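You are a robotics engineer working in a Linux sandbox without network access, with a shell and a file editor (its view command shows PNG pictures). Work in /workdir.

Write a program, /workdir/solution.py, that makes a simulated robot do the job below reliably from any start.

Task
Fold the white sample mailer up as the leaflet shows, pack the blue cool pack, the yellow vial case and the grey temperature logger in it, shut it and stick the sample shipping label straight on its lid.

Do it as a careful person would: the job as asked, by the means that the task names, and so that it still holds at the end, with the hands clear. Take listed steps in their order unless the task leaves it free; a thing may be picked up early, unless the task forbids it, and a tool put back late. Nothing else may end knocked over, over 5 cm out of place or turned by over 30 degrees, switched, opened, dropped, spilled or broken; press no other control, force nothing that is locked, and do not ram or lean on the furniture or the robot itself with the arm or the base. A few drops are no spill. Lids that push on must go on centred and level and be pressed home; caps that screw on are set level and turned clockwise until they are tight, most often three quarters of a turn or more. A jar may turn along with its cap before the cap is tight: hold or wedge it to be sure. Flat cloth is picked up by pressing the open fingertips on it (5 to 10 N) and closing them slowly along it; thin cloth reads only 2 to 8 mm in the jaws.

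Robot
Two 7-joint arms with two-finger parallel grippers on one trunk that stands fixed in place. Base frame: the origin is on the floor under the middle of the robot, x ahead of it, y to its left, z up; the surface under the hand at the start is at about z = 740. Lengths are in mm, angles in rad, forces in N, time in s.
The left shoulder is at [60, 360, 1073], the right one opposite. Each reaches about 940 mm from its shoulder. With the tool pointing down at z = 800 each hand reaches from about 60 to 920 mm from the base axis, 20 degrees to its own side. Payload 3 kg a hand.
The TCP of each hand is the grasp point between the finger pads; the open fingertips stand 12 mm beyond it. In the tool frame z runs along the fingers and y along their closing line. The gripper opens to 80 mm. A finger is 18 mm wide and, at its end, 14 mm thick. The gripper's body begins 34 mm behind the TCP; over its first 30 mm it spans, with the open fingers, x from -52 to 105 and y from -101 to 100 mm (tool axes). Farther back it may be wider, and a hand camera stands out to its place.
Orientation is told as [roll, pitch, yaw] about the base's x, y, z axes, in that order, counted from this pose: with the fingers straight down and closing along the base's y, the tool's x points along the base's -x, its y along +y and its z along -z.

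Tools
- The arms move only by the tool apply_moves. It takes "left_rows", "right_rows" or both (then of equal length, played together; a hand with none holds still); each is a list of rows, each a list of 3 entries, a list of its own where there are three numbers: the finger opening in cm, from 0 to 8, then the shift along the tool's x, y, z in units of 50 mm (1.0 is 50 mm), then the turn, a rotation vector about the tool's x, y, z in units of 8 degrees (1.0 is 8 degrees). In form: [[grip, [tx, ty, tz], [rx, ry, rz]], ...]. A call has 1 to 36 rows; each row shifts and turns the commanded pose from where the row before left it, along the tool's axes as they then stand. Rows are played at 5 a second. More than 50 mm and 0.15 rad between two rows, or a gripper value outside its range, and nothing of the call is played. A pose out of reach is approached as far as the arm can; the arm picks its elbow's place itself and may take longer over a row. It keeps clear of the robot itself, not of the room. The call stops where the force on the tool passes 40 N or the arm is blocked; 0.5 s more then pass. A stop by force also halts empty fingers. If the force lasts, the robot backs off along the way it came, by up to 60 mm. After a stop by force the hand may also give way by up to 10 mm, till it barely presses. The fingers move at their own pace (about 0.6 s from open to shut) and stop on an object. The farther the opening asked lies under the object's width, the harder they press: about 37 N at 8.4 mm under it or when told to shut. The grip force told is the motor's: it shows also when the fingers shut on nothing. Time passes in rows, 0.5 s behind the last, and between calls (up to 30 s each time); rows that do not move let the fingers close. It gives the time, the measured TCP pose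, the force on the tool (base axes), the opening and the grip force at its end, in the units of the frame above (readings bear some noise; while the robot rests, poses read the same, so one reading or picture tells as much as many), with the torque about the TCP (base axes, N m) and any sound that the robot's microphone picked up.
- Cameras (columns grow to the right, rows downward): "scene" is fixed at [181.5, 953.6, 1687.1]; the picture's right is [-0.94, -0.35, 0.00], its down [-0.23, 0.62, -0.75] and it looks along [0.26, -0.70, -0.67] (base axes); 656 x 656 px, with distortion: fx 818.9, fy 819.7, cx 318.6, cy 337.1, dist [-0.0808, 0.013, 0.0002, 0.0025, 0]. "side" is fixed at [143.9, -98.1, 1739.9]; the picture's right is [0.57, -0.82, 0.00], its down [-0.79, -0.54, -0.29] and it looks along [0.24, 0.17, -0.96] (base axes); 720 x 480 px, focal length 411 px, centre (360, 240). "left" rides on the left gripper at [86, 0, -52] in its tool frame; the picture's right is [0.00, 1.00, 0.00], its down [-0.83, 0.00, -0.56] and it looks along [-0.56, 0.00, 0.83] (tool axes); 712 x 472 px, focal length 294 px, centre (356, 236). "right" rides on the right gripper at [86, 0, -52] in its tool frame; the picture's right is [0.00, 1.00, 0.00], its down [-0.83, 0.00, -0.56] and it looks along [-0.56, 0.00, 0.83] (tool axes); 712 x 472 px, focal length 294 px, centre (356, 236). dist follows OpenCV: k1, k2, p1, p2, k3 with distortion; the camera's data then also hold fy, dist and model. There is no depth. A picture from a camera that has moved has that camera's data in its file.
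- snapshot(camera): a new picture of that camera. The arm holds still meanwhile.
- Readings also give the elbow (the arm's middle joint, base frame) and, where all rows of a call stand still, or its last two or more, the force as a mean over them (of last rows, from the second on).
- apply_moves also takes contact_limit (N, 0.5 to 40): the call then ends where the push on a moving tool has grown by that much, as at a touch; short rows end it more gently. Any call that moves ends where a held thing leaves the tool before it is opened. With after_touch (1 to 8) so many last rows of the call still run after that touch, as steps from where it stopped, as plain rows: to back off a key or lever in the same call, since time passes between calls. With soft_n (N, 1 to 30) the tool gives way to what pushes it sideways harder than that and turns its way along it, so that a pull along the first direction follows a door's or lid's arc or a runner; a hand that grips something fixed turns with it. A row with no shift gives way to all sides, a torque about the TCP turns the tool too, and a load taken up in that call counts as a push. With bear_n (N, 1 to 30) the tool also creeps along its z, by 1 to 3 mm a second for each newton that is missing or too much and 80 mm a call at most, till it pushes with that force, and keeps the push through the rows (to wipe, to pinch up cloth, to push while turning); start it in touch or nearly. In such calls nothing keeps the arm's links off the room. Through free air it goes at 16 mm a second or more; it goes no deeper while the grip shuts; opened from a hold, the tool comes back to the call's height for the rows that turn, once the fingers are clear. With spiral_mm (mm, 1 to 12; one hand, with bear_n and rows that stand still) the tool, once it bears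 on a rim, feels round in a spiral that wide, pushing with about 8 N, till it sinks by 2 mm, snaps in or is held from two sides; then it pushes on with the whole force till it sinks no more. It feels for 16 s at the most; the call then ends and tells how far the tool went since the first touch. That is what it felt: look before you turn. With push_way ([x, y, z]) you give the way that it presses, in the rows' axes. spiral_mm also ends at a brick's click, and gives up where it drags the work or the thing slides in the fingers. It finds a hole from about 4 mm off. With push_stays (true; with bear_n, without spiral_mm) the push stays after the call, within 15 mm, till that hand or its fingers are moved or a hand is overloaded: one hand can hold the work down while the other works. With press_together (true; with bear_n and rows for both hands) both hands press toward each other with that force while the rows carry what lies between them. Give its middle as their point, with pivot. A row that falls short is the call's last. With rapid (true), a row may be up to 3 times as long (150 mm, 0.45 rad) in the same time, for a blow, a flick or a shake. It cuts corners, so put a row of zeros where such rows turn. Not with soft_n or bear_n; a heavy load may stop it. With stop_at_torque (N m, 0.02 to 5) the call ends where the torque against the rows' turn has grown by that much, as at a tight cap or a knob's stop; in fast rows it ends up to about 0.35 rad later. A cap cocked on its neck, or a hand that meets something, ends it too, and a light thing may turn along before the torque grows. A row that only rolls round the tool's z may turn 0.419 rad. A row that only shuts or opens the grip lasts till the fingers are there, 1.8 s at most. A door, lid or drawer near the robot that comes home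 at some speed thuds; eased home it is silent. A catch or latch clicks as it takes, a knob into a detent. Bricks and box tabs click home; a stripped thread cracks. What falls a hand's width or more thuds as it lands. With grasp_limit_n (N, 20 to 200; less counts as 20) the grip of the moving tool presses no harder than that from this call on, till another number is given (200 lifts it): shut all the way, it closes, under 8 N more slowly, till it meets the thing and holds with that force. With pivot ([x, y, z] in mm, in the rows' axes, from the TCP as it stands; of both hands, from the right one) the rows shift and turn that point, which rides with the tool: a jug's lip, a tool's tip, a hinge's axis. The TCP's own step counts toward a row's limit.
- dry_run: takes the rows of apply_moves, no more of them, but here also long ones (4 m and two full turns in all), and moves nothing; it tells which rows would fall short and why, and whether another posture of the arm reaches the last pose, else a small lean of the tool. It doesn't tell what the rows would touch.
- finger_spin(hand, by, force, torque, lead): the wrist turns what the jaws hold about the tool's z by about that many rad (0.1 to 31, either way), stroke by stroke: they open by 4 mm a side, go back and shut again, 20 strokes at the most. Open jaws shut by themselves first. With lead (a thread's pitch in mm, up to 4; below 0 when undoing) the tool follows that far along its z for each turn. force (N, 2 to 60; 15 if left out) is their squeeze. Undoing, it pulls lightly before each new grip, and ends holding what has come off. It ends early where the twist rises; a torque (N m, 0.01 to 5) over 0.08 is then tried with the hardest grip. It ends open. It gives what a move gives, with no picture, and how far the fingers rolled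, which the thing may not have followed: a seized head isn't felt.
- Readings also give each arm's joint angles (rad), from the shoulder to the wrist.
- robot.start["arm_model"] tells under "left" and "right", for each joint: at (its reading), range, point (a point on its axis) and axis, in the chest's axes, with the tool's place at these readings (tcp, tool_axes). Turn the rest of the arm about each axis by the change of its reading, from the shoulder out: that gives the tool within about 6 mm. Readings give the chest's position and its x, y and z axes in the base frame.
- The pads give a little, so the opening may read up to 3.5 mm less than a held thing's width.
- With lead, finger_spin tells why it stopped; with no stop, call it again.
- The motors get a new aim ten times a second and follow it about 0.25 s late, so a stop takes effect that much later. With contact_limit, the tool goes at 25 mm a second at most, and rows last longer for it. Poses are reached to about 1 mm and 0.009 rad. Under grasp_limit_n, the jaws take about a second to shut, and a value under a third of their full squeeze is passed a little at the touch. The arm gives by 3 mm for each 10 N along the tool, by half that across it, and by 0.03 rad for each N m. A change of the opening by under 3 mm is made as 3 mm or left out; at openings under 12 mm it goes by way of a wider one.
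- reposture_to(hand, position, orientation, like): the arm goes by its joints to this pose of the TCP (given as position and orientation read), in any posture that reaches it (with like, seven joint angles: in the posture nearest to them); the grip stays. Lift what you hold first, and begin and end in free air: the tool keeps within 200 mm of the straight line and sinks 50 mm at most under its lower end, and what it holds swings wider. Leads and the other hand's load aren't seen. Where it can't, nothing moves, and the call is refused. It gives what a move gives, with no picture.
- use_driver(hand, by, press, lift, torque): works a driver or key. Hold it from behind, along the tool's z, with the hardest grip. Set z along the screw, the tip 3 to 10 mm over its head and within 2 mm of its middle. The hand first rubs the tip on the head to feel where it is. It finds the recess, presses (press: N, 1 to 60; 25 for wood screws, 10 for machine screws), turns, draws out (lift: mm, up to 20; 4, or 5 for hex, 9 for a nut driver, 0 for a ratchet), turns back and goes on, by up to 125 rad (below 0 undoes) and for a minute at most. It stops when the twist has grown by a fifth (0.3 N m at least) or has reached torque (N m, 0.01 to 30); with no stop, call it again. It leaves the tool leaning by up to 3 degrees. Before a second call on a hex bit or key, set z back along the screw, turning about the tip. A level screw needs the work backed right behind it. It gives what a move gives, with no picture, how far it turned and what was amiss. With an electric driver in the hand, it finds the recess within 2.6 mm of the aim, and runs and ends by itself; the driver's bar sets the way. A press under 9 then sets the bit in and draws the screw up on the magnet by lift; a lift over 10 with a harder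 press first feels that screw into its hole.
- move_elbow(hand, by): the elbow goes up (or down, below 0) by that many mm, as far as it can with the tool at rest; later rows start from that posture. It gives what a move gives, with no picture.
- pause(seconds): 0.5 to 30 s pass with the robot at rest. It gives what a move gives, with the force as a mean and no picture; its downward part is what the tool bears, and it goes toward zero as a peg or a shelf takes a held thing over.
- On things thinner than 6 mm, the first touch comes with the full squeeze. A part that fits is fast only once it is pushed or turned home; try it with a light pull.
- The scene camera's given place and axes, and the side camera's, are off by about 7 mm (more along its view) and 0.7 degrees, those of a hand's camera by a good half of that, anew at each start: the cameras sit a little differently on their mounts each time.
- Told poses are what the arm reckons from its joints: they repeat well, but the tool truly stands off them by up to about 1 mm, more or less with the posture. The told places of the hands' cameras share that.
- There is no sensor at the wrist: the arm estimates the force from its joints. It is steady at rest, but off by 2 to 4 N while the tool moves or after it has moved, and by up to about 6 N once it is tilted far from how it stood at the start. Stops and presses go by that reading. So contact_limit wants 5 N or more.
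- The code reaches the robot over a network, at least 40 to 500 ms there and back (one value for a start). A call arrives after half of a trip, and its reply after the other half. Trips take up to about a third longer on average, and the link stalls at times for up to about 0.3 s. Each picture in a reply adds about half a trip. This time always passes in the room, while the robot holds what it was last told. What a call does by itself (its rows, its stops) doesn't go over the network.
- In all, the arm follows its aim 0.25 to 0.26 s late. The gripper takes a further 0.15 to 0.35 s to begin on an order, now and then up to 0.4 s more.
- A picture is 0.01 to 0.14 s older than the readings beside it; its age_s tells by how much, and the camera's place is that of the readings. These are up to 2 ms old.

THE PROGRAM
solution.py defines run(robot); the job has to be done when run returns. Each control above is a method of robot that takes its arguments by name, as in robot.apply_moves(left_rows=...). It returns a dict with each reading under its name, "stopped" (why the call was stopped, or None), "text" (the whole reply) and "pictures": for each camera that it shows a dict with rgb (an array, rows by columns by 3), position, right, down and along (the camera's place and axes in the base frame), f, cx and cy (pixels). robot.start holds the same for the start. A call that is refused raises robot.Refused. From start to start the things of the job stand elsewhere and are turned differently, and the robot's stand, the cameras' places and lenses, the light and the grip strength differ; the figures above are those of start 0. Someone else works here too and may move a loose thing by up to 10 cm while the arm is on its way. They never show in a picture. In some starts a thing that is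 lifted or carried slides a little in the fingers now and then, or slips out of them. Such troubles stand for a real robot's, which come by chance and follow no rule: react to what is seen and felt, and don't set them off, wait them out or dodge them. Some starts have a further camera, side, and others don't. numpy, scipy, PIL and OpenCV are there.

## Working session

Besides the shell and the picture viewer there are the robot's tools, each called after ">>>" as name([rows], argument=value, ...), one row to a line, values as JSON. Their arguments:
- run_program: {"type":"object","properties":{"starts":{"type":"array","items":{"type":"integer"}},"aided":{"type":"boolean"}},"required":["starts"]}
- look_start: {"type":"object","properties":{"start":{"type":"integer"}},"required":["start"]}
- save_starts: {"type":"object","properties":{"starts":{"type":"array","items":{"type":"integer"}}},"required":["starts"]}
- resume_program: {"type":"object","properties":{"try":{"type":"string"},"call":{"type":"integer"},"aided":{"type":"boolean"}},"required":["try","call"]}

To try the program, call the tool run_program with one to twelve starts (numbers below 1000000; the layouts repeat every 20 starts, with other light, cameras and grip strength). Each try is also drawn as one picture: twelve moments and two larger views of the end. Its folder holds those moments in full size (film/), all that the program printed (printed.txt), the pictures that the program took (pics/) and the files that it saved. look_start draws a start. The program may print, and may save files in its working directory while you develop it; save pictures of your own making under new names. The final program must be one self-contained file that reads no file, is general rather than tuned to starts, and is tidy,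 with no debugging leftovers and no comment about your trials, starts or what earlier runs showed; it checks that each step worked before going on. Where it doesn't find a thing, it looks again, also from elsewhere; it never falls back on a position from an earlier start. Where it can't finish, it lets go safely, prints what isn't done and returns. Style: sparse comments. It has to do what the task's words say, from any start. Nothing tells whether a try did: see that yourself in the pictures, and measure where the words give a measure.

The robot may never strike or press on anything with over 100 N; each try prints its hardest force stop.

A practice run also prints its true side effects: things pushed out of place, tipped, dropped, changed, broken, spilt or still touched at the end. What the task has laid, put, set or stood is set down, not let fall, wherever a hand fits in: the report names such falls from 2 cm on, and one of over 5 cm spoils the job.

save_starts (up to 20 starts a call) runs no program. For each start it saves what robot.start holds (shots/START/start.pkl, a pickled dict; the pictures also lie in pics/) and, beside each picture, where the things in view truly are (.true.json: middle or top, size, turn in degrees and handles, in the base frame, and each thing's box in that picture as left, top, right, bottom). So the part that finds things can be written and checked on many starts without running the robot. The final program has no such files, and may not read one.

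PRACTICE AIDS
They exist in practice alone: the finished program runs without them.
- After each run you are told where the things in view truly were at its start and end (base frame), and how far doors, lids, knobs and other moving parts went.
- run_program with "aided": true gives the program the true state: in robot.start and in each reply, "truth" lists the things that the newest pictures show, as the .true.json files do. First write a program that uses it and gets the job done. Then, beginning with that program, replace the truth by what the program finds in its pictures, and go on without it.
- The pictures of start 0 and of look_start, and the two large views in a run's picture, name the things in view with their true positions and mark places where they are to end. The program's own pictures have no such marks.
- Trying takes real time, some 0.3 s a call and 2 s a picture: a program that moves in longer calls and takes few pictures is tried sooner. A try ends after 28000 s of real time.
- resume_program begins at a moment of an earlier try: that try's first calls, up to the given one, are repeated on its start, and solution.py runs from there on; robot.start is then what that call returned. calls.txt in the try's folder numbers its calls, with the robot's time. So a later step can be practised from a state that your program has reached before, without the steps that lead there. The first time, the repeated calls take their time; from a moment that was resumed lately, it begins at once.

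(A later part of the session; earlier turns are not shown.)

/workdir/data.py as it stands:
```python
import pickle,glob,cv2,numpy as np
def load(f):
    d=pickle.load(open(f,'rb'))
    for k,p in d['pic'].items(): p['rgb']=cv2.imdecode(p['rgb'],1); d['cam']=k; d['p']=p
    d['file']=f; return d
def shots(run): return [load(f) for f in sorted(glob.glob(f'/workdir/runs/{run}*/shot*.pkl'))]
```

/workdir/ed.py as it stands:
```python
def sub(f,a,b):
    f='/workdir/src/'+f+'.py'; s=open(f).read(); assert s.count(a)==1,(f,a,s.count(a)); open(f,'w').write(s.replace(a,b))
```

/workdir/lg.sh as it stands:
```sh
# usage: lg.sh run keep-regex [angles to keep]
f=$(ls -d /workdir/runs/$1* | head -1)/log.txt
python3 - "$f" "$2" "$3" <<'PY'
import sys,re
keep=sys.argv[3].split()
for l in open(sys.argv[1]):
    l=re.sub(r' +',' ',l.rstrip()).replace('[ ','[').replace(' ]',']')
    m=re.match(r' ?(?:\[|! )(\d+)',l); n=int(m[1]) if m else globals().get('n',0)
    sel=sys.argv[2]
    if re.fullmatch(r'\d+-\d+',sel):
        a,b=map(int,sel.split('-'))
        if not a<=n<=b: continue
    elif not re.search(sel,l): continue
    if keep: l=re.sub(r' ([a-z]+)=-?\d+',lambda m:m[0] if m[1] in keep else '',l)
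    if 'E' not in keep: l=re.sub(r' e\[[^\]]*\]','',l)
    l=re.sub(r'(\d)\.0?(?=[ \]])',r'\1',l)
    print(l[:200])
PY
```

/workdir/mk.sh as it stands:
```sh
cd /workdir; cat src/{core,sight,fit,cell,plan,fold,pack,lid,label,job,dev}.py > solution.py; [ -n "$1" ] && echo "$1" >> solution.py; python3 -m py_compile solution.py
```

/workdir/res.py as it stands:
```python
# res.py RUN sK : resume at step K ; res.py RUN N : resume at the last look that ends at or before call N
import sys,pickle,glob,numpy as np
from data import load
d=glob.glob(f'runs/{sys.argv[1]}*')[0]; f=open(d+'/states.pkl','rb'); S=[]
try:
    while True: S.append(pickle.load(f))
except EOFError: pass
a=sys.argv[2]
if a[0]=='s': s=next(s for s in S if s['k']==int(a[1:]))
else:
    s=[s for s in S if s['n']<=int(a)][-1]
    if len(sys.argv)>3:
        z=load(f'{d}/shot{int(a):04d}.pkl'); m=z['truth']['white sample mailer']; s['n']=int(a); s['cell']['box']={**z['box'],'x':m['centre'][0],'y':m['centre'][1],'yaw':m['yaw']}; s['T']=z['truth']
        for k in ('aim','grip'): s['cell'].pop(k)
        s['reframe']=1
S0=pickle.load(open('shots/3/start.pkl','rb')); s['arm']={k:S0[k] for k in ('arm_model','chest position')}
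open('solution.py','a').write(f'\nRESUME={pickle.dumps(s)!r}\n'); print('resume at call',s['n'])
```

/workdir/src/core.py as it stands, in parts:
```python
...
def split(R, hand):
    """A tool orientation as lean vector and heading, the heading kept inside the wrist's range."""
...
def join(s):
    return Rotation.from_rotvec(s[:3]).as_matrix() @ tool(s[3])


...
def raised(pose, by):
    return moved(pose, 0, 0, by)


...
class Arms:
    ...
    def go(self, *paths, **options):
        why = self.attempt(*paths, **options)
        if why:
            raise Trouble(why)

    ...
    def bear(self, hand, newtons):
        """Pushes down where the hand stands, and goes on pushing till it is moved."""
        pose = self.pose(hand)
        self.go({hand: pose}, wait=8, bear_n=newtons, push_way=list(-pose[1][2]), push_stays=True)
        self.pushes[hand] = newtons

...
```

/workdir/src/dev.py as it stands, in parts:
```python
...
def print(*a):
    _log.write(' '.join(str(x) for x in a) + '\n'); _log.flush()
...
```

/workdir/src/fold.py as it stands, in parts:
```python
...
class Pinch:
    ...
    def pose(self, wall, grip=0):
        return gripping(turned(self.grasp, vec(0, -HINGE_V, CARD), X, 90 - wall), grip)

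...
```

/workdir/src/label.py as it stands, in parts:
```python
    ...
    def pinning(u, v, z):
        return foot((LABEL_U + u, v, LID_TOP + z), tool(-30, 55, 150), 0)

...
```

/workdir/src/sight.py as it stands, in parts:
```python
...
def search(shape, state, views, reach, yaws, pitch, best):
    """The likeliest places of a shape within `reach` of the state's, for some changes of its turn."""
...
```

View /workdir/runs/089_start103/film.png

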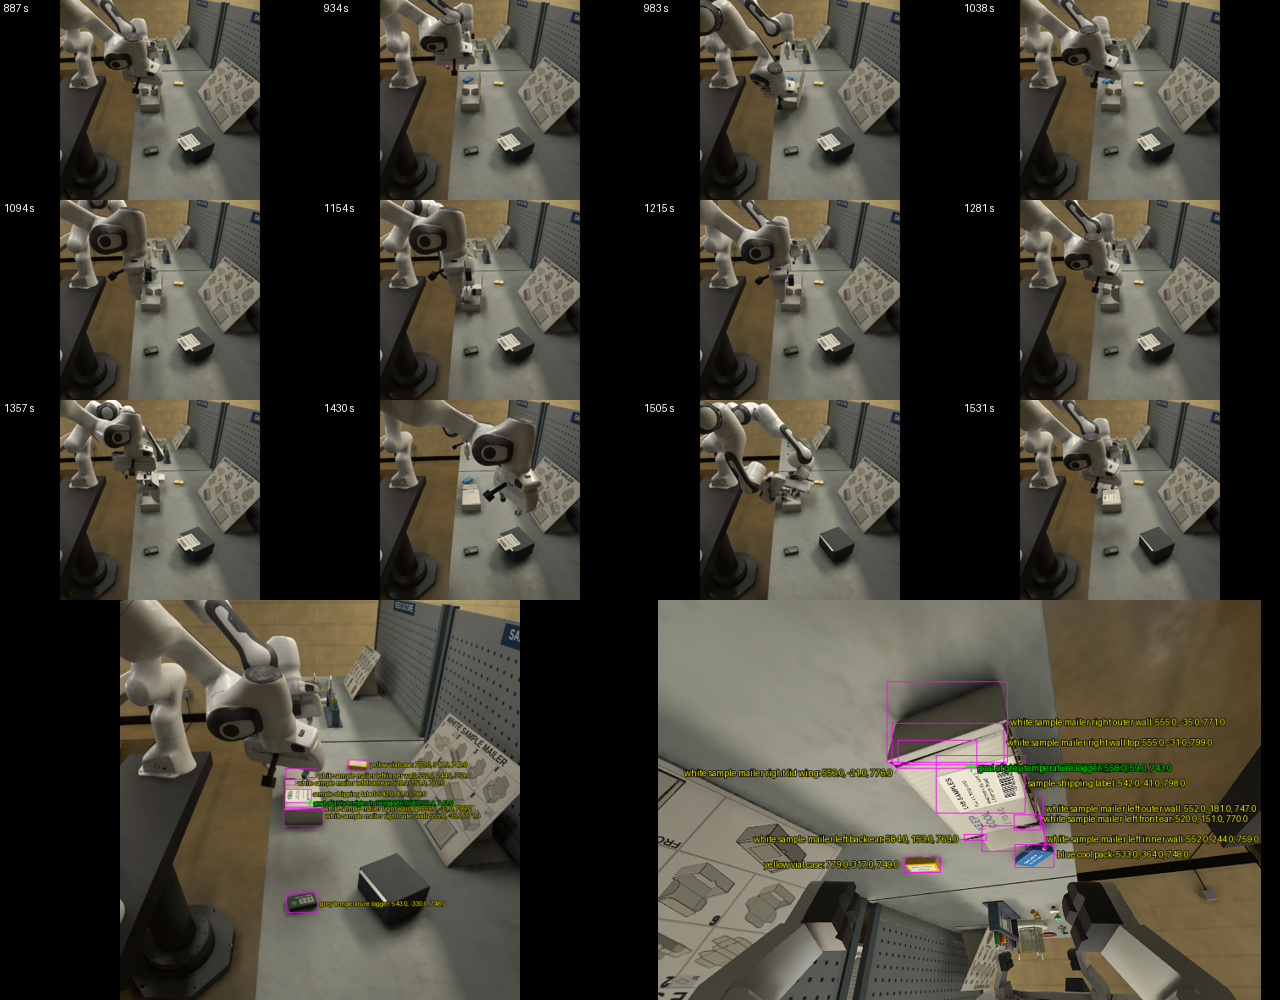

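```bash
cd /workdir; ./lg.sh 089 "586-640" "zz" | cut -c1-200; wc -l runs/08[4-9]_start103/calls.txt
```

```text
[587 peel_label:1490] l[-279.5 -19.6 222.3] F[-1 1 0] g80 | box [1.9 5.2 1] y3.9 t0 LAB[392.4 182.3 75] y26 t0 z[74 76]
[588 peel_label:1492] r[-0.2 -19.1 203.1] F[-1 0 0] g80 | box [-427.9 11.4 1] y-21.9 t0 LAB[0.8 0.6 75] y0 t0 z[74 76]
 ink 0.36
 ink 0.27
[590 fly:325] r[-2 -20.2 280] F[-1 0 -2] g80 | box [-428.2 12.3 1] y-22.1 t0 LAB[0.4 0.1 75] y-0 t0 z[74 76]
 fly 591 r -1.1 1.1 1 2 -2.2 0.2 -0.5 -> -1.6 1.5 1.6 2.3 -1.8 0.8 -1.1 peel_label lay_label
[593 fly:330] r[-1.4 -59.1 110] F[-1 1 -2] g38 | box [-428.2 12.3 1] y-22.1 t0 LAB[0.4 0.1 75] y-0 t0 z[74 76]
[594 peel_label:1500] r[0.8 -32.3 85.8] F[-2 0 -1] g32 | box [-428.2 12.3 1] y-22.1 t0 LAB[0.4 0.1 75] y-0 t0 z[74 76]
[595 peel_label:1501] r[0.3 -33.3 86.8] F[-1 0 -3] g15 | box [-428.2 12.3 1] y-22.1 t0 LAB[0.8 1.1 79] y-0 t15 z[75 83]
[596 peel_label:1503] r[0.1 -33.6 95.7] F[1 9 2] g0 | box [-428.2 12.3 1] y-22.1 t0 LAB[0.7 3.3 84] y-0 t0 z[75 94]
[597 peel_label:1505] r[1.1 -48.8 101.3] F[-1 2 -3] g0 | box [-428.2 12.3 1] y-22.1 t0 LAB[2 -11.4 87] y-0 t10 z[75 99]
[598 peel_label:1505] r[1 -63.5 124.5] F[-1 0 -3] g0 | box [-428.2 12.3 1] y-22.1 t0 LAB[1.8 -29.8 99] y-0 t35 z[75 122]
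[599 peel_label:1505] r[0.3 -63.8 169.1] F[0 -1 -3] g0 | box [-428.2 12.3 1] y-22.1 t0 LAB[1.3 -36.1 137] y-0 t50 z[107 167]
[600 fly:325] r[419.9 123.7 280.8] F[1 0 -4] g0 | box [1.9 5.2 1] y3.9 t0 LAB[409.1 149.1 248] y26 t50 z[218 279]
 fly 601 r 0.9 0.5 -0 2.2 -1.9 0.8 1 -> 0.6 -0.2 -0 2.5 -1.8 0.6 0.7 inspect_label lay_label
[603 fly:330] r[159.5 -32.2 142.1] F[0 -1 -3] g0 | box [1.9 5.2 1] y3.9 t0 LAB[160.1 4.3 118] y-0 t35 z[95 141]
[604 inspect_label:1513] l[160.3 42.5 262.3] F[-3 1 2] g80 | box [1.9 5.2 1] y3.9 t0 LAB[160.2 3.3 117] y-0 t37 z[93 140]
[606 lay_label:1533] l[-155.4 25 170.1] F[0 2 1] g0 | box [1.9 5.2 1] y3.9 t0 LAB[160.2 3.3 117] y-0 t37 z[93 141]
[607 lay_label:1533] l[-157.4 25.6 163.7] F[1 1 2] g0 | box [1.9 5.2 1] y3.9 t0 LAB[160.2 3.3 117] y-0 t37 z[93 141]
[609 lay_label:1535] r[19.8 -36.7 148.6] F[0 -1 -3] g0 | box [1.9 5.2 1] y3.9 t0 LAB[20.2 -0.9 123] y-0 t37 z[100 147]
[610 lay_label:1536] r[19.1 -39.9 85] F[0 0 -3] g0 | box [1.9 5.2 1] y3.9 t0 LAB[19.1 1.1 72] y-0 t15 z[60 84]
[611 lay_label:1537] l[-39.1 25.3 103.7] F[0 1 1] g0 | box [1.9 5.2 1] y3.9 t0 LAB[19.1 1.1 72] y-0 t15 z[60 84]
[612 lay_label:1539] l[10.9 28.5 83.4] F[-1 3 2] g0 | box [1.9 5.2 1] y3.9 t0 LAB[19.1 1.1 72] y-0 t15 z[60 84]
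[613 lay_label:1540] l[11 29.8 76.3] F[0 1 8] g0 | box [1.9 5.2 2] y3.9 t0 LAB[19.1 1.1 72] y-0 t16 z[60 84]
[614 bear:335] l[11 30.4 74.9] F[0 0 13] g0 | box [1.9 5.2 2] y3.9 t1 LAB[19.1 1.1 72] y-0 t20 z[60 84]
[615 lay_label:1539] l[23.7 25.2 80.7] F[-2 2 2] g0 | box [1.8 6.2 1] y3.9 t0 LAB[19.1 1.1 72] y-0 t15 z[60 84]
[616 lay_label:1540] l[23.9 26 75.9] F[-1 1 14] g0 | box [1.8 6.2 2] y3.9 t0 LAB[19.1 1.1 72] y-0 t18 z[60 84]
[617 bear:335] l[23.9 25.7 76] F[-1 1 12] g0 | box [1.8 6.2 2] y3.9 t0 LAB[19.1 1.1 72] y-0 t18 z[60 84]
[618 lay_label:1539] l[-1.3 24.9 79.9] F[0 2 1] g0 | box [1.8 6.2 1] y3.9 t0 LAB[20.1 1.1 72] y-0 t15 z[60 84]
[619 lay_label:1540] l[-0.7 25.8 75.7] F[-1 0 14] g0 | box [1.8 6.2 2] y3.9 t1 LAB[20.1 1.1 72] y-0 t18 z[60 84]
[620 bear:335] l[-0.7 25.8 76] F[-1 1 12] g0 | box [1.8 6.2 2] y3.9 t0 LAB[20.2 0.1 72] y-0 t19 z[60 84]
[621 lay_label:1539] l[10.5 17.5 80.6] F[0 2 2] g0 | box [0.8 6.2 1] y3.9 t0 LAB[20.1 1.1 72] y-0 t15 z[60 84]
[622 lay_label:1540] l[10.8 18.1 76.2] F[0 -2 16] g0 | box [0.8 7.2 1] y3.9 t0 LAB[20.1 1.1 71] y-0 t22 z[59 83]
[623 bear:335] l[10.8 18.1 76.3] F[1 0 11] g0 | box [0.8 7.2 1] y3.9 t0 LAB[20.1 1.1 71] y-0 t23 z[59 84]
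[624 lay_label:1542] l[11 18.1 76.2] F[1 0 11] g0 r[19.7 -39.9 88.5] F[1 -1 -3] g12 | box [0.8 6.2 2] y3.9 t0 LAB[19.3 -1.9 71] y-0 t14 z[60 82]
[625 lay_label:1543] l[11 18.2 76.1] F[1 0 12] g0 r[20.3 -76.4 92.4] F[-1 -1 -4] g12 | box [0.8 6.2 2] y3.9 t0 LAB[19.4 -3.9 58] y-0 t2 z[57 60]
[626 ease:347] l[10.2 17.2 97.4] F[-1 2 2] g0 | box [0.8 7.2 1] y3.9 t0 LAB[19.4 -3.9 58] y-0 t2 z[56 60]
[627 lay_label:1545] l[-79.3 25.7 143.3] F[0 2 1] g0 | box [0.8 7.2 1] y3.9 t0 LAB[19.4 -3.9 58] y-0 t2 z[56 60]
 ink 0.26
 ink 0.26
[629 lay_label:1548] r[199.1 -40.8 213.7] F[0 -1 0] g0 | box [0.8 7.2 1] y3.9 t0 LAB[19.4 -3.9 58] y-0 t2 z[56 60]
[630 both_sides:784] l[-138.6 -20.7 210.8] F[-2 1 0] g80 r[138.4 -22.3 212.4] F[0 -1 0] g80 | box [0.8 7.2 1] y3.9 t0 LAB[19.4 -3.9 58] y-0 t2 z[56 60]
 ink 0.22
 ink 0.19
 = 0.83 [553.8 60.7 -89.5] err [1.7 0.2] 0.5 lfe:75/84 lw:91/10 lt:90/1 li:88/1 cool pack logger vial case
 # after cool pack: [-303.4 -18 8] y-41 t0 vial case: [-254.2 227.6 9] y-105 t0 logger: [390.6 -14.4 8] y-80 t0 label: [19.6 -11.9 58] y-4 t2
DONE
  499 runs/084_start103/calls.txt
  499 runs/085_start103/calls.txt
  370 runs/086_start103/calls.txt
  355 runs/087_start103/calls.txt
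  671 runs/088_start103/calls.txt
  632 runs/089_start103/calls.txt
 3026 total
```

```bash
cd /workdir; python3 - <<'E'
import glob,re
for f in sorted(glob.glob('runs/*/log.txt')):
    L=open(f).read().split('\n')
    idx=[i for i,l in enumerate(L) if 'LAB' in l and re.search(r' bear:',l)]
    o=[]
    for i in idx:
        rows=[l for l in L[i-1:i+6] if 'LAB' in l][:5]
        g=lambda l:re.search(r'LAB\[(.*?)\] y(\S+) t(\S+)',l)
        pin=re.search(r' l\[(.*?)\]',L[i]); 
        if not pin: continue
        o.append('pin '+' '.join(f'{float(x):.0f}' for x in pin[1].split())+' :'+' '.join(f"{float(g(l)[1].split()[1]):.0f}/t{g(l)[3]}" for l in rows)+' y'+g(rows[-1])[2])
    if o: print(f[5:-8],' | '.join(o))
E
```

```text
064_start1 pin 11 32 76 :0/t12 0/t12 -1/t14 -1/t13 -1/t12 y-0
067_start1 pin 11 23 75 :1/t16 1/t20 -2/t17 -4/t2 -4/t2 y1
068_start22 pin 11 24 75 :0/t20 0/t24 -1/t18 -3/t2 -3/t2 y0
068_start28 pin 12 23 75 :3/t24 3/t25 -0/t17 -6/t1 -5/t1 y-1
076_start40 pin 11 24 75 :0/t14 0/t18 -1/t15 -2/t2 -2/t2 y0
081_start67 pin 12 25 75 :2/t17 1/t22 -1/t22 -3/t2 -3/t2 y1
081_start72 pin 11 24 75 :2/t15 2/t18 0/t16 -2/t2 -2/t2 y1
081_start74 pin 12 24 75 :1/t16 -0/t20 -0/t17 -2/t2 -2/t2 y0
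084_start100 pin 13 24 75 :1/t14 1/t18 -2/t13 -4/t2 -3/t2 y-2
084_start101 pin 12 24 76 :2/t18 1/t21 -1/t17 -3/t3 -3/t3 y1
084_start102 pin 12 23 75 :1/t19 1/t21 -2/t13 -7/t2 -7/t2 y-1
088_start103 pin 12 23 75 :1/t19 1/t22 -2/t14 -38/t19 -37/t19 y-6 | pin 12 18 77 :1/t20 1/t19 -1/t11 -4/t2 -4/t2 y-5
089_start103 pin 11 30 75 :1/t16 1/t20 1/t15 1/t18 1/t18 y-0 | pin 24 26 76 :1/t18 1/t18 1/t15 1/t18 0/t19 y-0 | pin -1 26 76 :1/t18 0/t19 1/t15 1/t22 1/t23 y-0 | pin 11 18 76 :1/t22 1/t23 -2/t14 -4/t2 -4/t2 y-0
```

```bash
cd /workdir; python3 - <<'E'
from ed import sub
sub('label','''    cell.go({'left': pinning(-50, 20, 30)}, 100)
    for u, v in ((0, 24), (13, 21), (-13, 21), (0, 13)):
        cell.go({'left': [raised(cell.pose('left'), 11), pinning(u, v, 10)]}, 60)
        cell.go({'left': pinning(u, v, 1)}, 12)
        cell.bear('left', 12)
''','''    cell.go({'left': pinning(-50, 25, 20)}, 100)
    for v in (25, 13):
        cell.go({'left': [raised(cell.pose('left'), 11), pinning(0, v, 10)]}, 60)
        cell.go({'left': pinning(0, v, 1)}, 12)
        cell.bear('left', 12)
''')
E
bash mk.sh "
_bear = Cell.bear; _cnt = []
def _b(c, hand, n):
    _cnt.append(1)
    if len(_cnt) <= 2: c.go({hand: raised(c.pose(hand), 8)}, 20)
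    else: _bear(c, hand, n)
Cell.bear = _b"; python3 res.py 084_start101 s16
```

```text
resume at call 449
```

>>> resume_program(try="084_start101", call=449, aided=true)

```text
start 101: the program ran to its end; ended at 1206 s after 78 calls; force stops 0; side effects: none; picture: runs/090_start101/film.png
truly, at the start (base frame, mm): white sample mailer middle [587.0, -76.0, 741.0], turned -67.0 degrees; blue cool pack middle [766.0, 316.0, 748.0], turned -46.0 degrees; white sample mailer inside top [591.0, -74.0, 743.0], turned -67.0 degrees; yellow vial case middle [710.0, 187.0, 749.0], turned -67.0 degrees; grey temperature logger middle [625.0, -384.0, 748.0], turned 77.0 degrees; sample shipping label middle [793.0, -368.0, 815.0], turned -89.0 degrees; white sample mailer left inner wall middle [515.0, 96.0, 741.0], turned to 0.0 degrees (shut 90.0, open 0.0); white sample mailer left wall top middle [527.0, 67.0, 741.0], turned to 0.0 degrees (shut 90.0, open 0.0); white sample mailer left back ear middle [621.0, 63.0, 741.0], turned to 0.0 degrees (shut 90.0, open 0.0); white sample mailer left outer wall middle [540.0, 37.0, 741.0], turned to -0.0 degrees (shut 90.0, open 0.0); white sample mailer left lid wing middle [705.0, 85.0, 741.0], turned to 0.0 degrees (shut 90.0, open 0.0); white sample mailer left front ear middle [465.0, -2.0, 741.0], turned to -0.0 degrees (shut 90.0, open 0.0); white sample mailer right front ear middle [554.0, -214.0, 741.0], turned to -0.0 degrees (shut 90.0, open 0.0); white sample mailer back wall middle [666.0, -43.0, 741.0], turned to -0.0 degrees (shut 90.0, open 0.0); white sample mailer right inner wall middle [659.0, -248.0, 741.0], turned to 0.0 degrees (shut 90.0, open 0.0); white sample mailer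 right wall top middle [647.0, -219.0, 741.0], turned to 0.0 degrees (shut 90.0, open 0.0)
truly, at the end (base frame, mm): white sample mailer middle [543.0, -7.0, 741.0], turned -88.0 degrees; blue cool pack middle [543.0, 37.0, 751.0], turned 2.0 degrees; white sample mailer inside top [547.0, -7.0, 743.0], turned -88.0 degrees; yellow vial case middle [545.0, -53.0, 752.0], turned 2.0 degrees; sample shipping label middle [540.0, -24.0, 799.0], turned -88.0 degrees; white sample mailer right wall top middle [547.0, -97.0, 800.0], turned to 88.8 degrees (shut 90.0, open 0.0); white sample mailer left wall top middle [540.0, 83.0, 800.0], turned to 88.8 degrees (shut 90.0, open 0.0); white sample mailer right lid wing middle [547.0, -87.0, 776.0], turned to 96.1 degrees (shut 90.0, open 0.0); white sample mailer right outer wall middle [547.0, -101.0, 771.0], turned to 89.5 degrees (shut 90.0, open 0.0); white sample mailer left lid wing middle [541.0, 71.0, 776.0], turned to 100.4 degrees (shut 90.0, open 0.0); white sample mailer left outer wall middle [539.0, 86.0, 771.0], turned to 89.5 degrees (shut 90.0, open 0.0); white sample mailer right inner wall middle [547.0, -94.0, 771.0], turned to 90.5 degrees (shut 90.0, open 0.0); white sample mailer left front ear middle [508.0, 81.0, 769.0], turned to 89.5 degrees (shut 90.0, open 0.0); white sample mailer left inner wall middle [540.0, 79.0, 771.0], turned to 90.5 degrees (shut 90.0, open 0.0); white sample mailer right back ear middle [578.0, -96.0, 769.0], turned to 89.5 degrees (shut 90.0, open 0.0); white sample mailer left back ear middle [571.0, 84.0, 769.0], turned to 89.5 degrees (shut 90.0, open 0.0)
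truly, parts that move: white sample mailer left inner wall turns from 90 (shut) to 0 (open) degrees: 0 at the start, 0 to 110.9 on the way, 90.5 at the end; white sample mailer left wall top turns from 90 (shut) to 0 (open) degrees: 0 at the start, 0 to 98.8 on the way, 88.8 at the end; white sample mailer left back ear turns from 90 (shut) to 0 (open) degrees: 0 at the start, -2 to 143.1 on the way, 89.5 at the end; white sample mailer left outer wall turns from 90 (shut) to 0 (open) degrees: -0 at the start, -0 to 90.3 on the way, 89.5 at the end; white sample mailer left lid wing turns from 90 (shut) to 0 (open) degrees: 0 at the start, 0 to 172 on the way, 100.4 at the end; white sample mailer left front ear turns from 90 (shut) to 0 (open) degrees: -0 at the start, -0.2 to 144.8 on the way, 89.5 at the end; white sample mailer right front ear turns from 90 (shut) to 0 (open) degrees: -0 at the start, -0 to 144 on the way, 89.5 at the end; white sample mailer back wall turns from 90 (shut) to 0 (open) degrees: -0 at the start, -0 to 91.2 on the way, 90.9 at the end
DONE
```

```bash
cd /workdir; ./lg.sh 090 "472-530" "zz" | sed 's/| box.* LAB/LAB/' | cut -c1-170
```

```text
[472 lay_label:1535] r[17.1 -36.3 148.9] F[1 2 1] g0 LAB[18.9 -1.2 124] y-1 t37 z[100 148]
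[473 lay_label:1536] r[17.4 -39.6 85.7] F[1 1 2] g0 LAB[19 0.8 72] y-1 t15 z[60 84]
[474 lay_label:1537] l[-38.8 30.1 94.5] F[2 5 2] g0 LAB[19 0.8 72] y-1 t15 z[60 84]
[475 lay_label:1539] l[11.4 29.9 84.4] F[2 5 0] g0 LAB[19 0.8 72] y-1 t15 z[60 84]
[476 lay_label:1540] l[11.5 29.6 77] F[1 4 4] g0 LAB[19 0.8 72] y-1 t16 z[60 84]
[477 _b:1762] l[11.4 29.7 84.1] F[1 4 0] g0 LAB[19 0.8 72] y-1 t15 z[60 84]
[478 lay_label:1539] l[11.4 17.5 85.3] F[1 4 2] g0 LAB[19 0.8 72] y-1 t15 z[60 84]
[479 lay_label:1540] l[11.6 18 77.1] F[1 2 7] g0 LAB[19 -0.2 72] y-1 t23 z[59 84]
[480 _b:1762] l[11.7 17.3 84] F[2 4 1] g0 LAB[19 0.8 72] y-1 t23 z[59 84]
[481 lay_label:1542] r[17.2 -39.4 87.9] F[0 2 1] g12 LAB[18.9 -2.2 70] y-1 t18 z[59 82]
[482 lay_label:1543] r[17.1 -76 92.9] F[1 2 1] g12 LAB[19.8 -4.2 59] y-1 t2 z[57 61]
[483 ease:347] l[11.1 17.4 107.7] F[1 4 1] g0 LAB[19.8 -4.2 59] y-1 t2 z[57 61]
[484 lay_label:1545] l[-78.4 25.3 144.3] F[1 4 0] g0 LAB[19.8 -4.2 59] y-1 t2 z[57 61]
 ink 0.24
 ink 0.21
[486 lay_label:1548] r[198.8 -40 213] F[0 1 0] g0 LAB[19.8 -4.2 59] y-1 t2 z[57 61]
[487 both_sides:784] l[-138.8 -21.1 212.4] F[1 2 1] g80 r[138.5 -21 212.3] F[1 0 0] g80 LAB[19.8 -4.2 59] y-1 t2 z[57 61]
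 ink 0.22
 ink 0.23
 = 0.80 [540.8 -5 -87.6] err [3.1 1.1] -0.4 vial case cool pack logger
 # after cool pack: [-41.9 2.9 11] y90 t0 vial case: [48.1 0.2 12] y90 t0 logger: [4 0 11] y90 t0 label: [19.9 -2.6 59] y-0 t2
STEP 17 pressing the label down call 489
[490 press_label:1556] l[-280 -18.3 222.9] F[1 2 1] g80 LAB[19.9 -2.6 59] y-0 t2 z[57 61]
[491 press_label:1558] r[19.2 31.3 89.3] F[0 1 1] g0 LAB[19.9 -2.6 59] y-0 t2 z[57 61]
[492 press_label:1560] r[19.2 31.7 72.5] F[1 -1 7] g0 LAB[19.9 -2.6 59] y-0 t2 z[57 61]
[493 press_label:1561] r[19.7 31.9 78.6] F[0 1 -1] g0 LAB[19.9 -2.6 59] y-0 t2 z[57 61]
[494 press_label:1560] r[19.1 23.3 72.3] F[1 0 6] g0 LAB[19.9 -2.6 59] y-0 t2 z[57 61]
[495 press_label:1561] r[19.3 23.3 78.2] F[0 1 0] g0 LAB[19.9 -2.6 59] y-0 t2 z[57 61]
[496 press_label:1560] r[19.1 14.2 71.8] F[2 -1 6] g0 LAB[18.9 -2.6 59] y-0 t2 z[57 61]
[497 press_label:1561] r[19.3 14.1 77.7] F[0 2 -1] g0 LAB[18.9 -2.6 59] y-0 t2 z[57 61]
[498 press_label:1560] r[19.2 4.9 71.5] F[1 0 8] g0 LAB[18.9 -2.6 59] y-0 t2 z[57 61]
[499 press_label:1561] r[19.5 4.9 77.3] F[0 1 0] g0 LAB[18.9 -2.6 59] y-0 t2 z[57 61]
[500 press_label:1560] r[19.1 -4.2 70.9] F[1 -2 7] g0 LAB[18.9 -2.6 59] y-0 t2 z[57 61]
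[501 press_label:1561] r[19.2 -4.2 76.5] F[1 0 -1] g0 LAB[18.9 -2.6 59] y-0 t2 z[57 61]
[502 press_label:1560] r[18.8 -13.3 70.7] F[0 1 7] g0 LAB[19 -1.6 59] y-0 t2 z[57 61]
[503 press_label:1561] r[19.2 -14.1 76.6] F[1 1 0] g0 LAB[19 -1.6 59] y-0 t2 z[57 61]
[504 press_label:1560] r[19.1 -22.8 70.2] F[2 -1 7] g0 LAB[19 -1.6 59] y-0 t2 z[57 61]
[505 press_label:1561] r[19 -22.6 75.8] F[1 2 -1] g0 LAB[19 -1.6 59] y-0 t2 z[57 61]
[506 press_label:1560] r[19.1 -31.6 69.7] F[3 -1 7] g0 LAB[19 -1.6 59] y-0 t2 z[57 61]
[507 press_label:1561] r[19.3 -31.4 75.2] F[-1 1 -2] g0 LAB[19 -1.6 59] y-0 t2 z[57 61]
[508 press_label:1558] r[19.5 32.4 90.1] F[-1 0 0] g38 LAB[19 -1.6 59] y-0 t2 z[57 61]
[509 press_label:1560] r[19.5 32.9 72.6] F[0 -2 7] g38 LAB[19 -1.6 59] y-0 t2 z[57 61]
[510 press_label:1561] r[18.8 32.2 78.7] F[0 0 0] g38 LAB[19 -1.6 59] y-0 t2 z[57 61]
[511 press_label:1560] r[19.1 23.9 72.4] F[1 -2 7] g38 LAB[19 -1.6 59] y-0 t2 z[57 61]
[512 press_label:1561] r[19.4 23.1 78.1] F[1 1 -1] g38 LAB[19 -1.6 59] y-0 t2 z[57 61]
[513 press_label:1560] r[19.5 14.3 71.8] F[1 -1 5] g38 LAB[19 -1.6 59] y-0 t2 z[57 61]
[514 press_label:1561] r[19.6 13.9 78] F[0 1 -1] g38 LAB[19 -1.6 59] y-0 t2 z[57 61]
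[515 press_label:1560] r[18.9 5.3 71.4] F[0 -2 6] g38 LAB[19 -1.6 59] y-0 t2 z[57 61]
[516 press_label:1561] r[18.9 5.5 77.2] F[0 1 0] g38 LAB[19 -1.6 59] y-0 t2 z[57 61]
[517 press_label:1560] r[19.3 -3.9 71.1] F[1 -1 8] g38 LAB[19 -1.6 59] y-0 t2 z[57 61]
[518 press_label:1561] r[19.9 -3.9 76.7] F[0 0 -1] g38 LAB[19 -1.6 59] y-0 t2 z[57 61]
[519 press_label:1560] r[18.9 -12.7 70.6] F[1 -1 6] g38 LAB[19 -1.6 59] y-0 t2 z[57 61]
[520 press_label:1561] r[19.1 -12.9 76.5] F[-1 0 -1] g38 LAB[19 -1.6 59] y-0 t2 z[57 61]
[521 press_label:1560] r[18.8 -22.3 70.2] F[-1 -1 7] g38 LAB[19 -1.6 59] y-0 t2 z[57 61]
[522 press_label:1561] r[19 -22.2 76.5] F[-1 1 -1] g38 LAB[19 -1.6 59] y-0 t2 z[57 61]
[523 press_label:1560] r[19 -31.2 69.7] F[2 -2 7] g38 LAB[19 -1.6 59] y-0 t2 z[57 61]
[524 press_label:1561] r[19.3 -31.5 75.6] F[-1 0 0] g38 LAB[19 -1.6 59] y-0 t2 z[57 61]
[525 both_sides:784] l[-139.1 -20.9 212.1] F[0 2 0] g80 r[138.5 -20.2 213] F[0 1 1] g80 LAB[19 -1.6 59] y-0 t2 z[57 61]
 ink 0.15
 ink 0.21
 = 0.80 [542.4 -4.4 -87.6] err [2.7 0.5] -0.4 vial case cool pack logger
 # after cool pack: [-41.3 2.3 11] y90 t0 vial case: [48.7 0.5 12] y90 t0 logger: [3.6 -0.6 11] y90 t0 label: [19.5 -3.3 59] y-0 t2
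DONE
```

```bash
cd /workdir; bash mk.sh "
STOP=17
_bear = Cell.bear; _cnt = []; _foot = foot
def foot(p, R, g): return raised(_foot(p, R, g), 12 * (len(_cnt) < 2))
def _b(c, hand, n):
    _cnt.append(1)
    if len(_cnt) > 2: _bear(c, hand, n)
Cell.bear = _b"; python3 res.py 084_start101 s16
```

```text
resume at call 449
```

>>> resume_program(try="084_start101", call=449, aided=true)

```text
start 101: the program ran to its end; ended at 1201 s after 68 calls; force stops 0; side effects: none; picture: runs/091_start101/film.png
truly, at the start (base frame, mm): white sample mailer middle [587.0, -76.0, 741.0], turned -67.0 degrees; blue cool pack middle [766.0, 316.0, 748.0], turned -46.0 degrees; white sample mailer inside top [591.0, -74.0, 743.0], turned -67.0 degrees; yellow vial case middle [710.0, 187.0, 749.0], turned -67.0 degrees; grey temperature logger middle [625.0, -384.0, 748.0], turned 77.0 degrees; sample shipping label middle [793.0, -368.0, 815.0], turned -89.0 degrees; white sample mailer left inner wall middle [515.0, 96.0, 741.0], turned to 0.0 degrees (shut 90.0, open 0.0); white sample mailer left wall top middle [527.0, 67.0, 741.0], turned to 0.0 degrees (shut 90.0, open 0.0); white sample mailer left back ear middle [621.0, 63.0, 741.0], turned to 0.0 degrees (shut 90.0, open 0.0); white sample mailer left outer wall middle [540.0, 37.0, 741.0], turned to -0.0 degrees (shut 90.0, open 0.0); white sample mailer left lid wing middle [705.0, 85.0, 741.0], turned to 0.0 degrees (shut 90.0, open 0.0); white sample mailer left front ear middle [465.0, -2.0, 741.0], turned to -0.0 degrees (shut 90.0, open 0.0); white sample mailer right front ear middle [554.0, -214.0, 741.0], turned to -0.0 degrees (shut 90.0, open 0.0); white sample mailer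 back wall middle [666.0, -43.0, 741.0], turned to -0.0 degrees (shut 90.0, open 0.0); white sample mailer right inner wall middle [659.0, -248.0, 741.0], turned to 0.0 degrees (shut 90.0, open 0.0); white sample mailer right wall top middle [647.0, -219.0, 741.0], turned to 0.0 degrees (shut 90.0, open 0.0)
truly, at the end (base frame, mm): sample shipping label middle [539.0, -26.0, 799.0], turned -86.0 degrees; white sample mailer right wall top middle [548.0, -97.0, 800.0], turned to 88.8 degrees (shut 90.0, open 0.0); white sample mailer left wall top middle [540.0, 83.0, 800.0], turned to 88.8 degrees (shut 90.0, open 0.0); white sample mailer right lid wing middle [549.0, -87.0, 776.0], turned to 96.1 degrees (shut 90.0, open 0.0); white sample mailer left lid wing middle [542.0, 71.0, 777.0], turned to 100.4 degrees (shut 90.0, open 0.0); white sample mailer right outer wall middle [548.0, -100.0, 771.0], turned to 89.5 degrees (shut 90.0, open 0.0); white sample mailer left outer wall middle [540.0, 86.0, 771.0], turned to 89.5 degrees (shut 90.0, open 0.0); white sample mailer right inner wall middle [548.0, -93.0, 771.0], turned to 90.5 degrees (shut 90.0, open 0.0); white sample mailer left inner wall middle [540.0, 79.0, 771.0], turned to 90.5 degrees (shut 90.0, open 0.0); white sample mailer lid middle [545.0, -7.0, 798.0], turned to 91.5 degrees (shut 90.0, open 0.0); white sample mailer tuck flap middle [491.0, -9.0, 770.0], turned to 88.0 degrees (shut 90.0, open 0.0); white sample mailer front wall middle [487.0, -10.0, 770.0], turned to 89.4 degrees (shut 90.0, open 0.0); white sample mailer back wall middle [600.0, -5.0, 771.0], turned to 90.5 degrees (shut 90.0, open 0.0); label feeder middle [836.0, -368.0, 777.0], turned -89.0 degrees
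truly, parts that move: white sample mailer left inner wall turns from 90 (shut) to 0 (open) degrees: 0 at the start, 0 to 90.5 on the way, 90.5 at the end; white sample mailer left wall top turns from 90 (shut) to 0 (open) degrees: 0 at the start, 0 to 88.8 on the way, 88.8 at the end; white sample mailer left back ear turns from 90 (shut) to 0 (open) degrees: 0 at the start, 0 to 0 on the way, 0 at the end; white sample mailer left outer wall turns from 90 (shut) to 0 (open) degrees: -0 at the start, -0 to 89.5 on the way, 89.5 at the end; white sample mailer left lid wing turns from 90 (shut) to 0 (open) degrees: 0 at the start, 0 to 100.4 on the way, 100.4 at the end; white sample mailer left front ear turns from 90 (shut) to 0 (open) degrees: -0 at the start, -0 to -0 on the way, -0 at the end; white sample mailer right front ear turns from 90 (shut) to 0 (open) degrees: -0 at the start, -0 to -0 on the way, -0 at the end; white sample mailer back wall turns from 90 (shut) to 0 (open) degrees: -0 at the start, -0 to 91.2 on the way, 90.5 at the end
DONE
```

```bash
cd /workdir; ./lg.sh 091 "478-560" "zz" | sed 's/| box.* LAB/LAB/' | cut -c1-150
```

```text
[478 lay_label:1540] l[10.8 17.9 86.9] F[1 4 3] g0 LAB[21 1.7 72] y1 t15 z[60 84]
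[479 lay_label:1542] r[21.7 -39.1 88.1] F[1 2 1] g12 LAB[21 -0.3 71] y1 t15 z[60 82]
[480 lay_label:1543] r[21.5 -76.4 92.3] F[0 3 2] g12 LAB[20.3 -38.3 72] y1 t20 z[59 86]
[481 ease:347] l[10.8 18.7 110.6] F[1 5 1] g0 LAB[20.3 -38.3 72] y1 t20 z[59 86]
[482 lay_label:1545] l[-78.7 24 144] F[2 3 -1] g0 LAB[20.3 -38.3 72] y1 t20 z[59 86]
 ink 0.13
 ink 0.00
[484 lay_label:1548] r[199.7 -39.9 213.1] F[0 1 1] g0 LAB[200.4 -40.1 169] y0 t90 z[129 210]
[485 both_sides:784] l[-138 -22.1 212.2] F[0 2 1] g80 r[139.1 -21.3 212.6] F[0 2 -1] g0 LAB[126.4 -15.9 171] y-20 t90 z[122 221]
 ink 0.00
 ink 0.00
 ink 0.00
 ink 0.17
 = 0.80 [542.7 -5.1 -87.4] err [3 1.2] 0.4 vial case cool pack logger
[488 peel_label:1490] l[-279.4 -21.3 223.6] F[0 1 1] g80 LAB[125.3 -17.5 171] y-20 t90 z[122 220]
[489 peel_label:1492] r[-1.3 -19.2 203.9] F[1 2 1] g0 LAB[-1.4 -19.5 160] y-90 t91 z[120 201]
 ink 0.00
 ink 0.00
[491 fly:325] r[371.9 213.4 279.7] F[0 2 0] g0 LAB[372.2 213.4 236] y-92 t90 z[196 276]
 fly 492 r 0.7 0.4 0 2.3 -2.2 0.7 1.1 -> 0.5 -0.2 -0.1 2.6 -2.2 0.4 0.8 inspect_label lay_label
[494 fly:330] r[159.6 -32.7 141] F[1 1 1] g0 LAB[160.3 3.9 116] y-1 t36 z[92 139]
[495 inspect_label:1513] l[161 38.8 261.2] F[-1 1 1] g80 LAB[160.2 2.9 116] y-1 t37 z[92 140]
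[497 lay_label:1533] l[-154.7 23.2 172] F[2 5 0] g0 LAB[160.2 2.9 116] y-1 t37 z[92 140]
[498 lay_label:1533] l[-158.1 24.1 164] F[1 4 0] g0 LAB[160.2 2.9 116] y-1 t37 z[92 140]
[500 lay_label:1535] r[21.7 -36.9 149.1] F[1 2 0] g0 LAB[20.9 -0.6 123] y0 t37 z[100 147]
[501 lay_label:1536] r[21.3 -41.4 86] F[1 1 1] g0 LAB[21 0.4 72] y0 t15 z[60 84]
[502 lay_label:1537] l[-38.3 29.9 93.6] F[1 4 1] g0 LAB[21 0.4 72] y0 t15 z[60 84]
[503 lay_label:1539] l[11.9 29.9 84] F[0 4 2] g0 LAB[21 0.4 72] y0 t15 z[60 84]
[504 lay_label:1540] l[12.1 30.9 76.9] F[0 4 4] g0 LAB[21 0.4 72] y0 t16 z[60 84]
[505 bear:335] l[12.3 30.9 75.1] F[0 3 12] g0 LAB[20.9 -0.6 72] y0 t22 z[59 84]
[506 lay_label:1539] l[10.6 17.6 78.9] F[2 4 2] g0 LAB[21 0.4 72] y0 t18 z[60 84]
[507 lay_label:1540] l[11.3 17.9 76.3] F[0 -1 18] g0 LAB[20.9 -0.6 72] y1 t21 z[59 84]
[508 bear:335] l[11.2 17.9 76.6] F[2 1 12] g0 LAB[20.9 -0.6 72] y1 t22 z[59 84]
[509 lay_label:1542] l[11.4 17.9 76.2] F[3 1 11] g0 r[21.2 -41.3 89.3] F[0 1 1] g12 LAB[20.8 -2.6 71] y1 t17 z[59 82]
[510 lay_label:1543] l[11.3 18 76.2] F[3 2 11] g0 r[21.3 -77.3 92.7] F[0 1 2] g12 LAB[20.7 -5.6 59] y1 t2 z[57 61]
[511 ease:347] l[10.1 17.3 95] F[0 4 0] g0 LAB[20.8 -4.6 59] y1 t2 z[57 61]
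[512 lay_label:1545] l[-78.3 24.8 144.2] F[3 6 -1] g0 LAB[20.8 -4.6 59] y1 t2 z[57 61]
 ink 0.20
 ink 0.26
[514 lay_label:1548] l[-77.7 25.2 145.2] F[2 6 0] g0 r[200 -41.4 212.8] F[-1 1 -1] g0 LAB[20.8 -4.6 59] y1 t2 z[57 61]
[515 both_sides:784] l[-138.3 -21.2 212.6] F[0 1 1] g80 r[138.7 -22.5 212.2] F[1 1 1] g79 LAB[20.8 -4.6 59] y1 t2 z[57 61]
 ink 0.17
 ink 0.27
 = 0.81 [543.1 -4.3 -87.5] err [3.8 0.8] 0.5 vial case cool pack logger
 # after cool pack: [-41.2 2.8 11] y89 t0 vial case: [48.8 -0.2 12] y90 t0 logger: [4.7 -1.3 11] y89 t0 label: [21.5 -5 59] y1 t2
DONE
```

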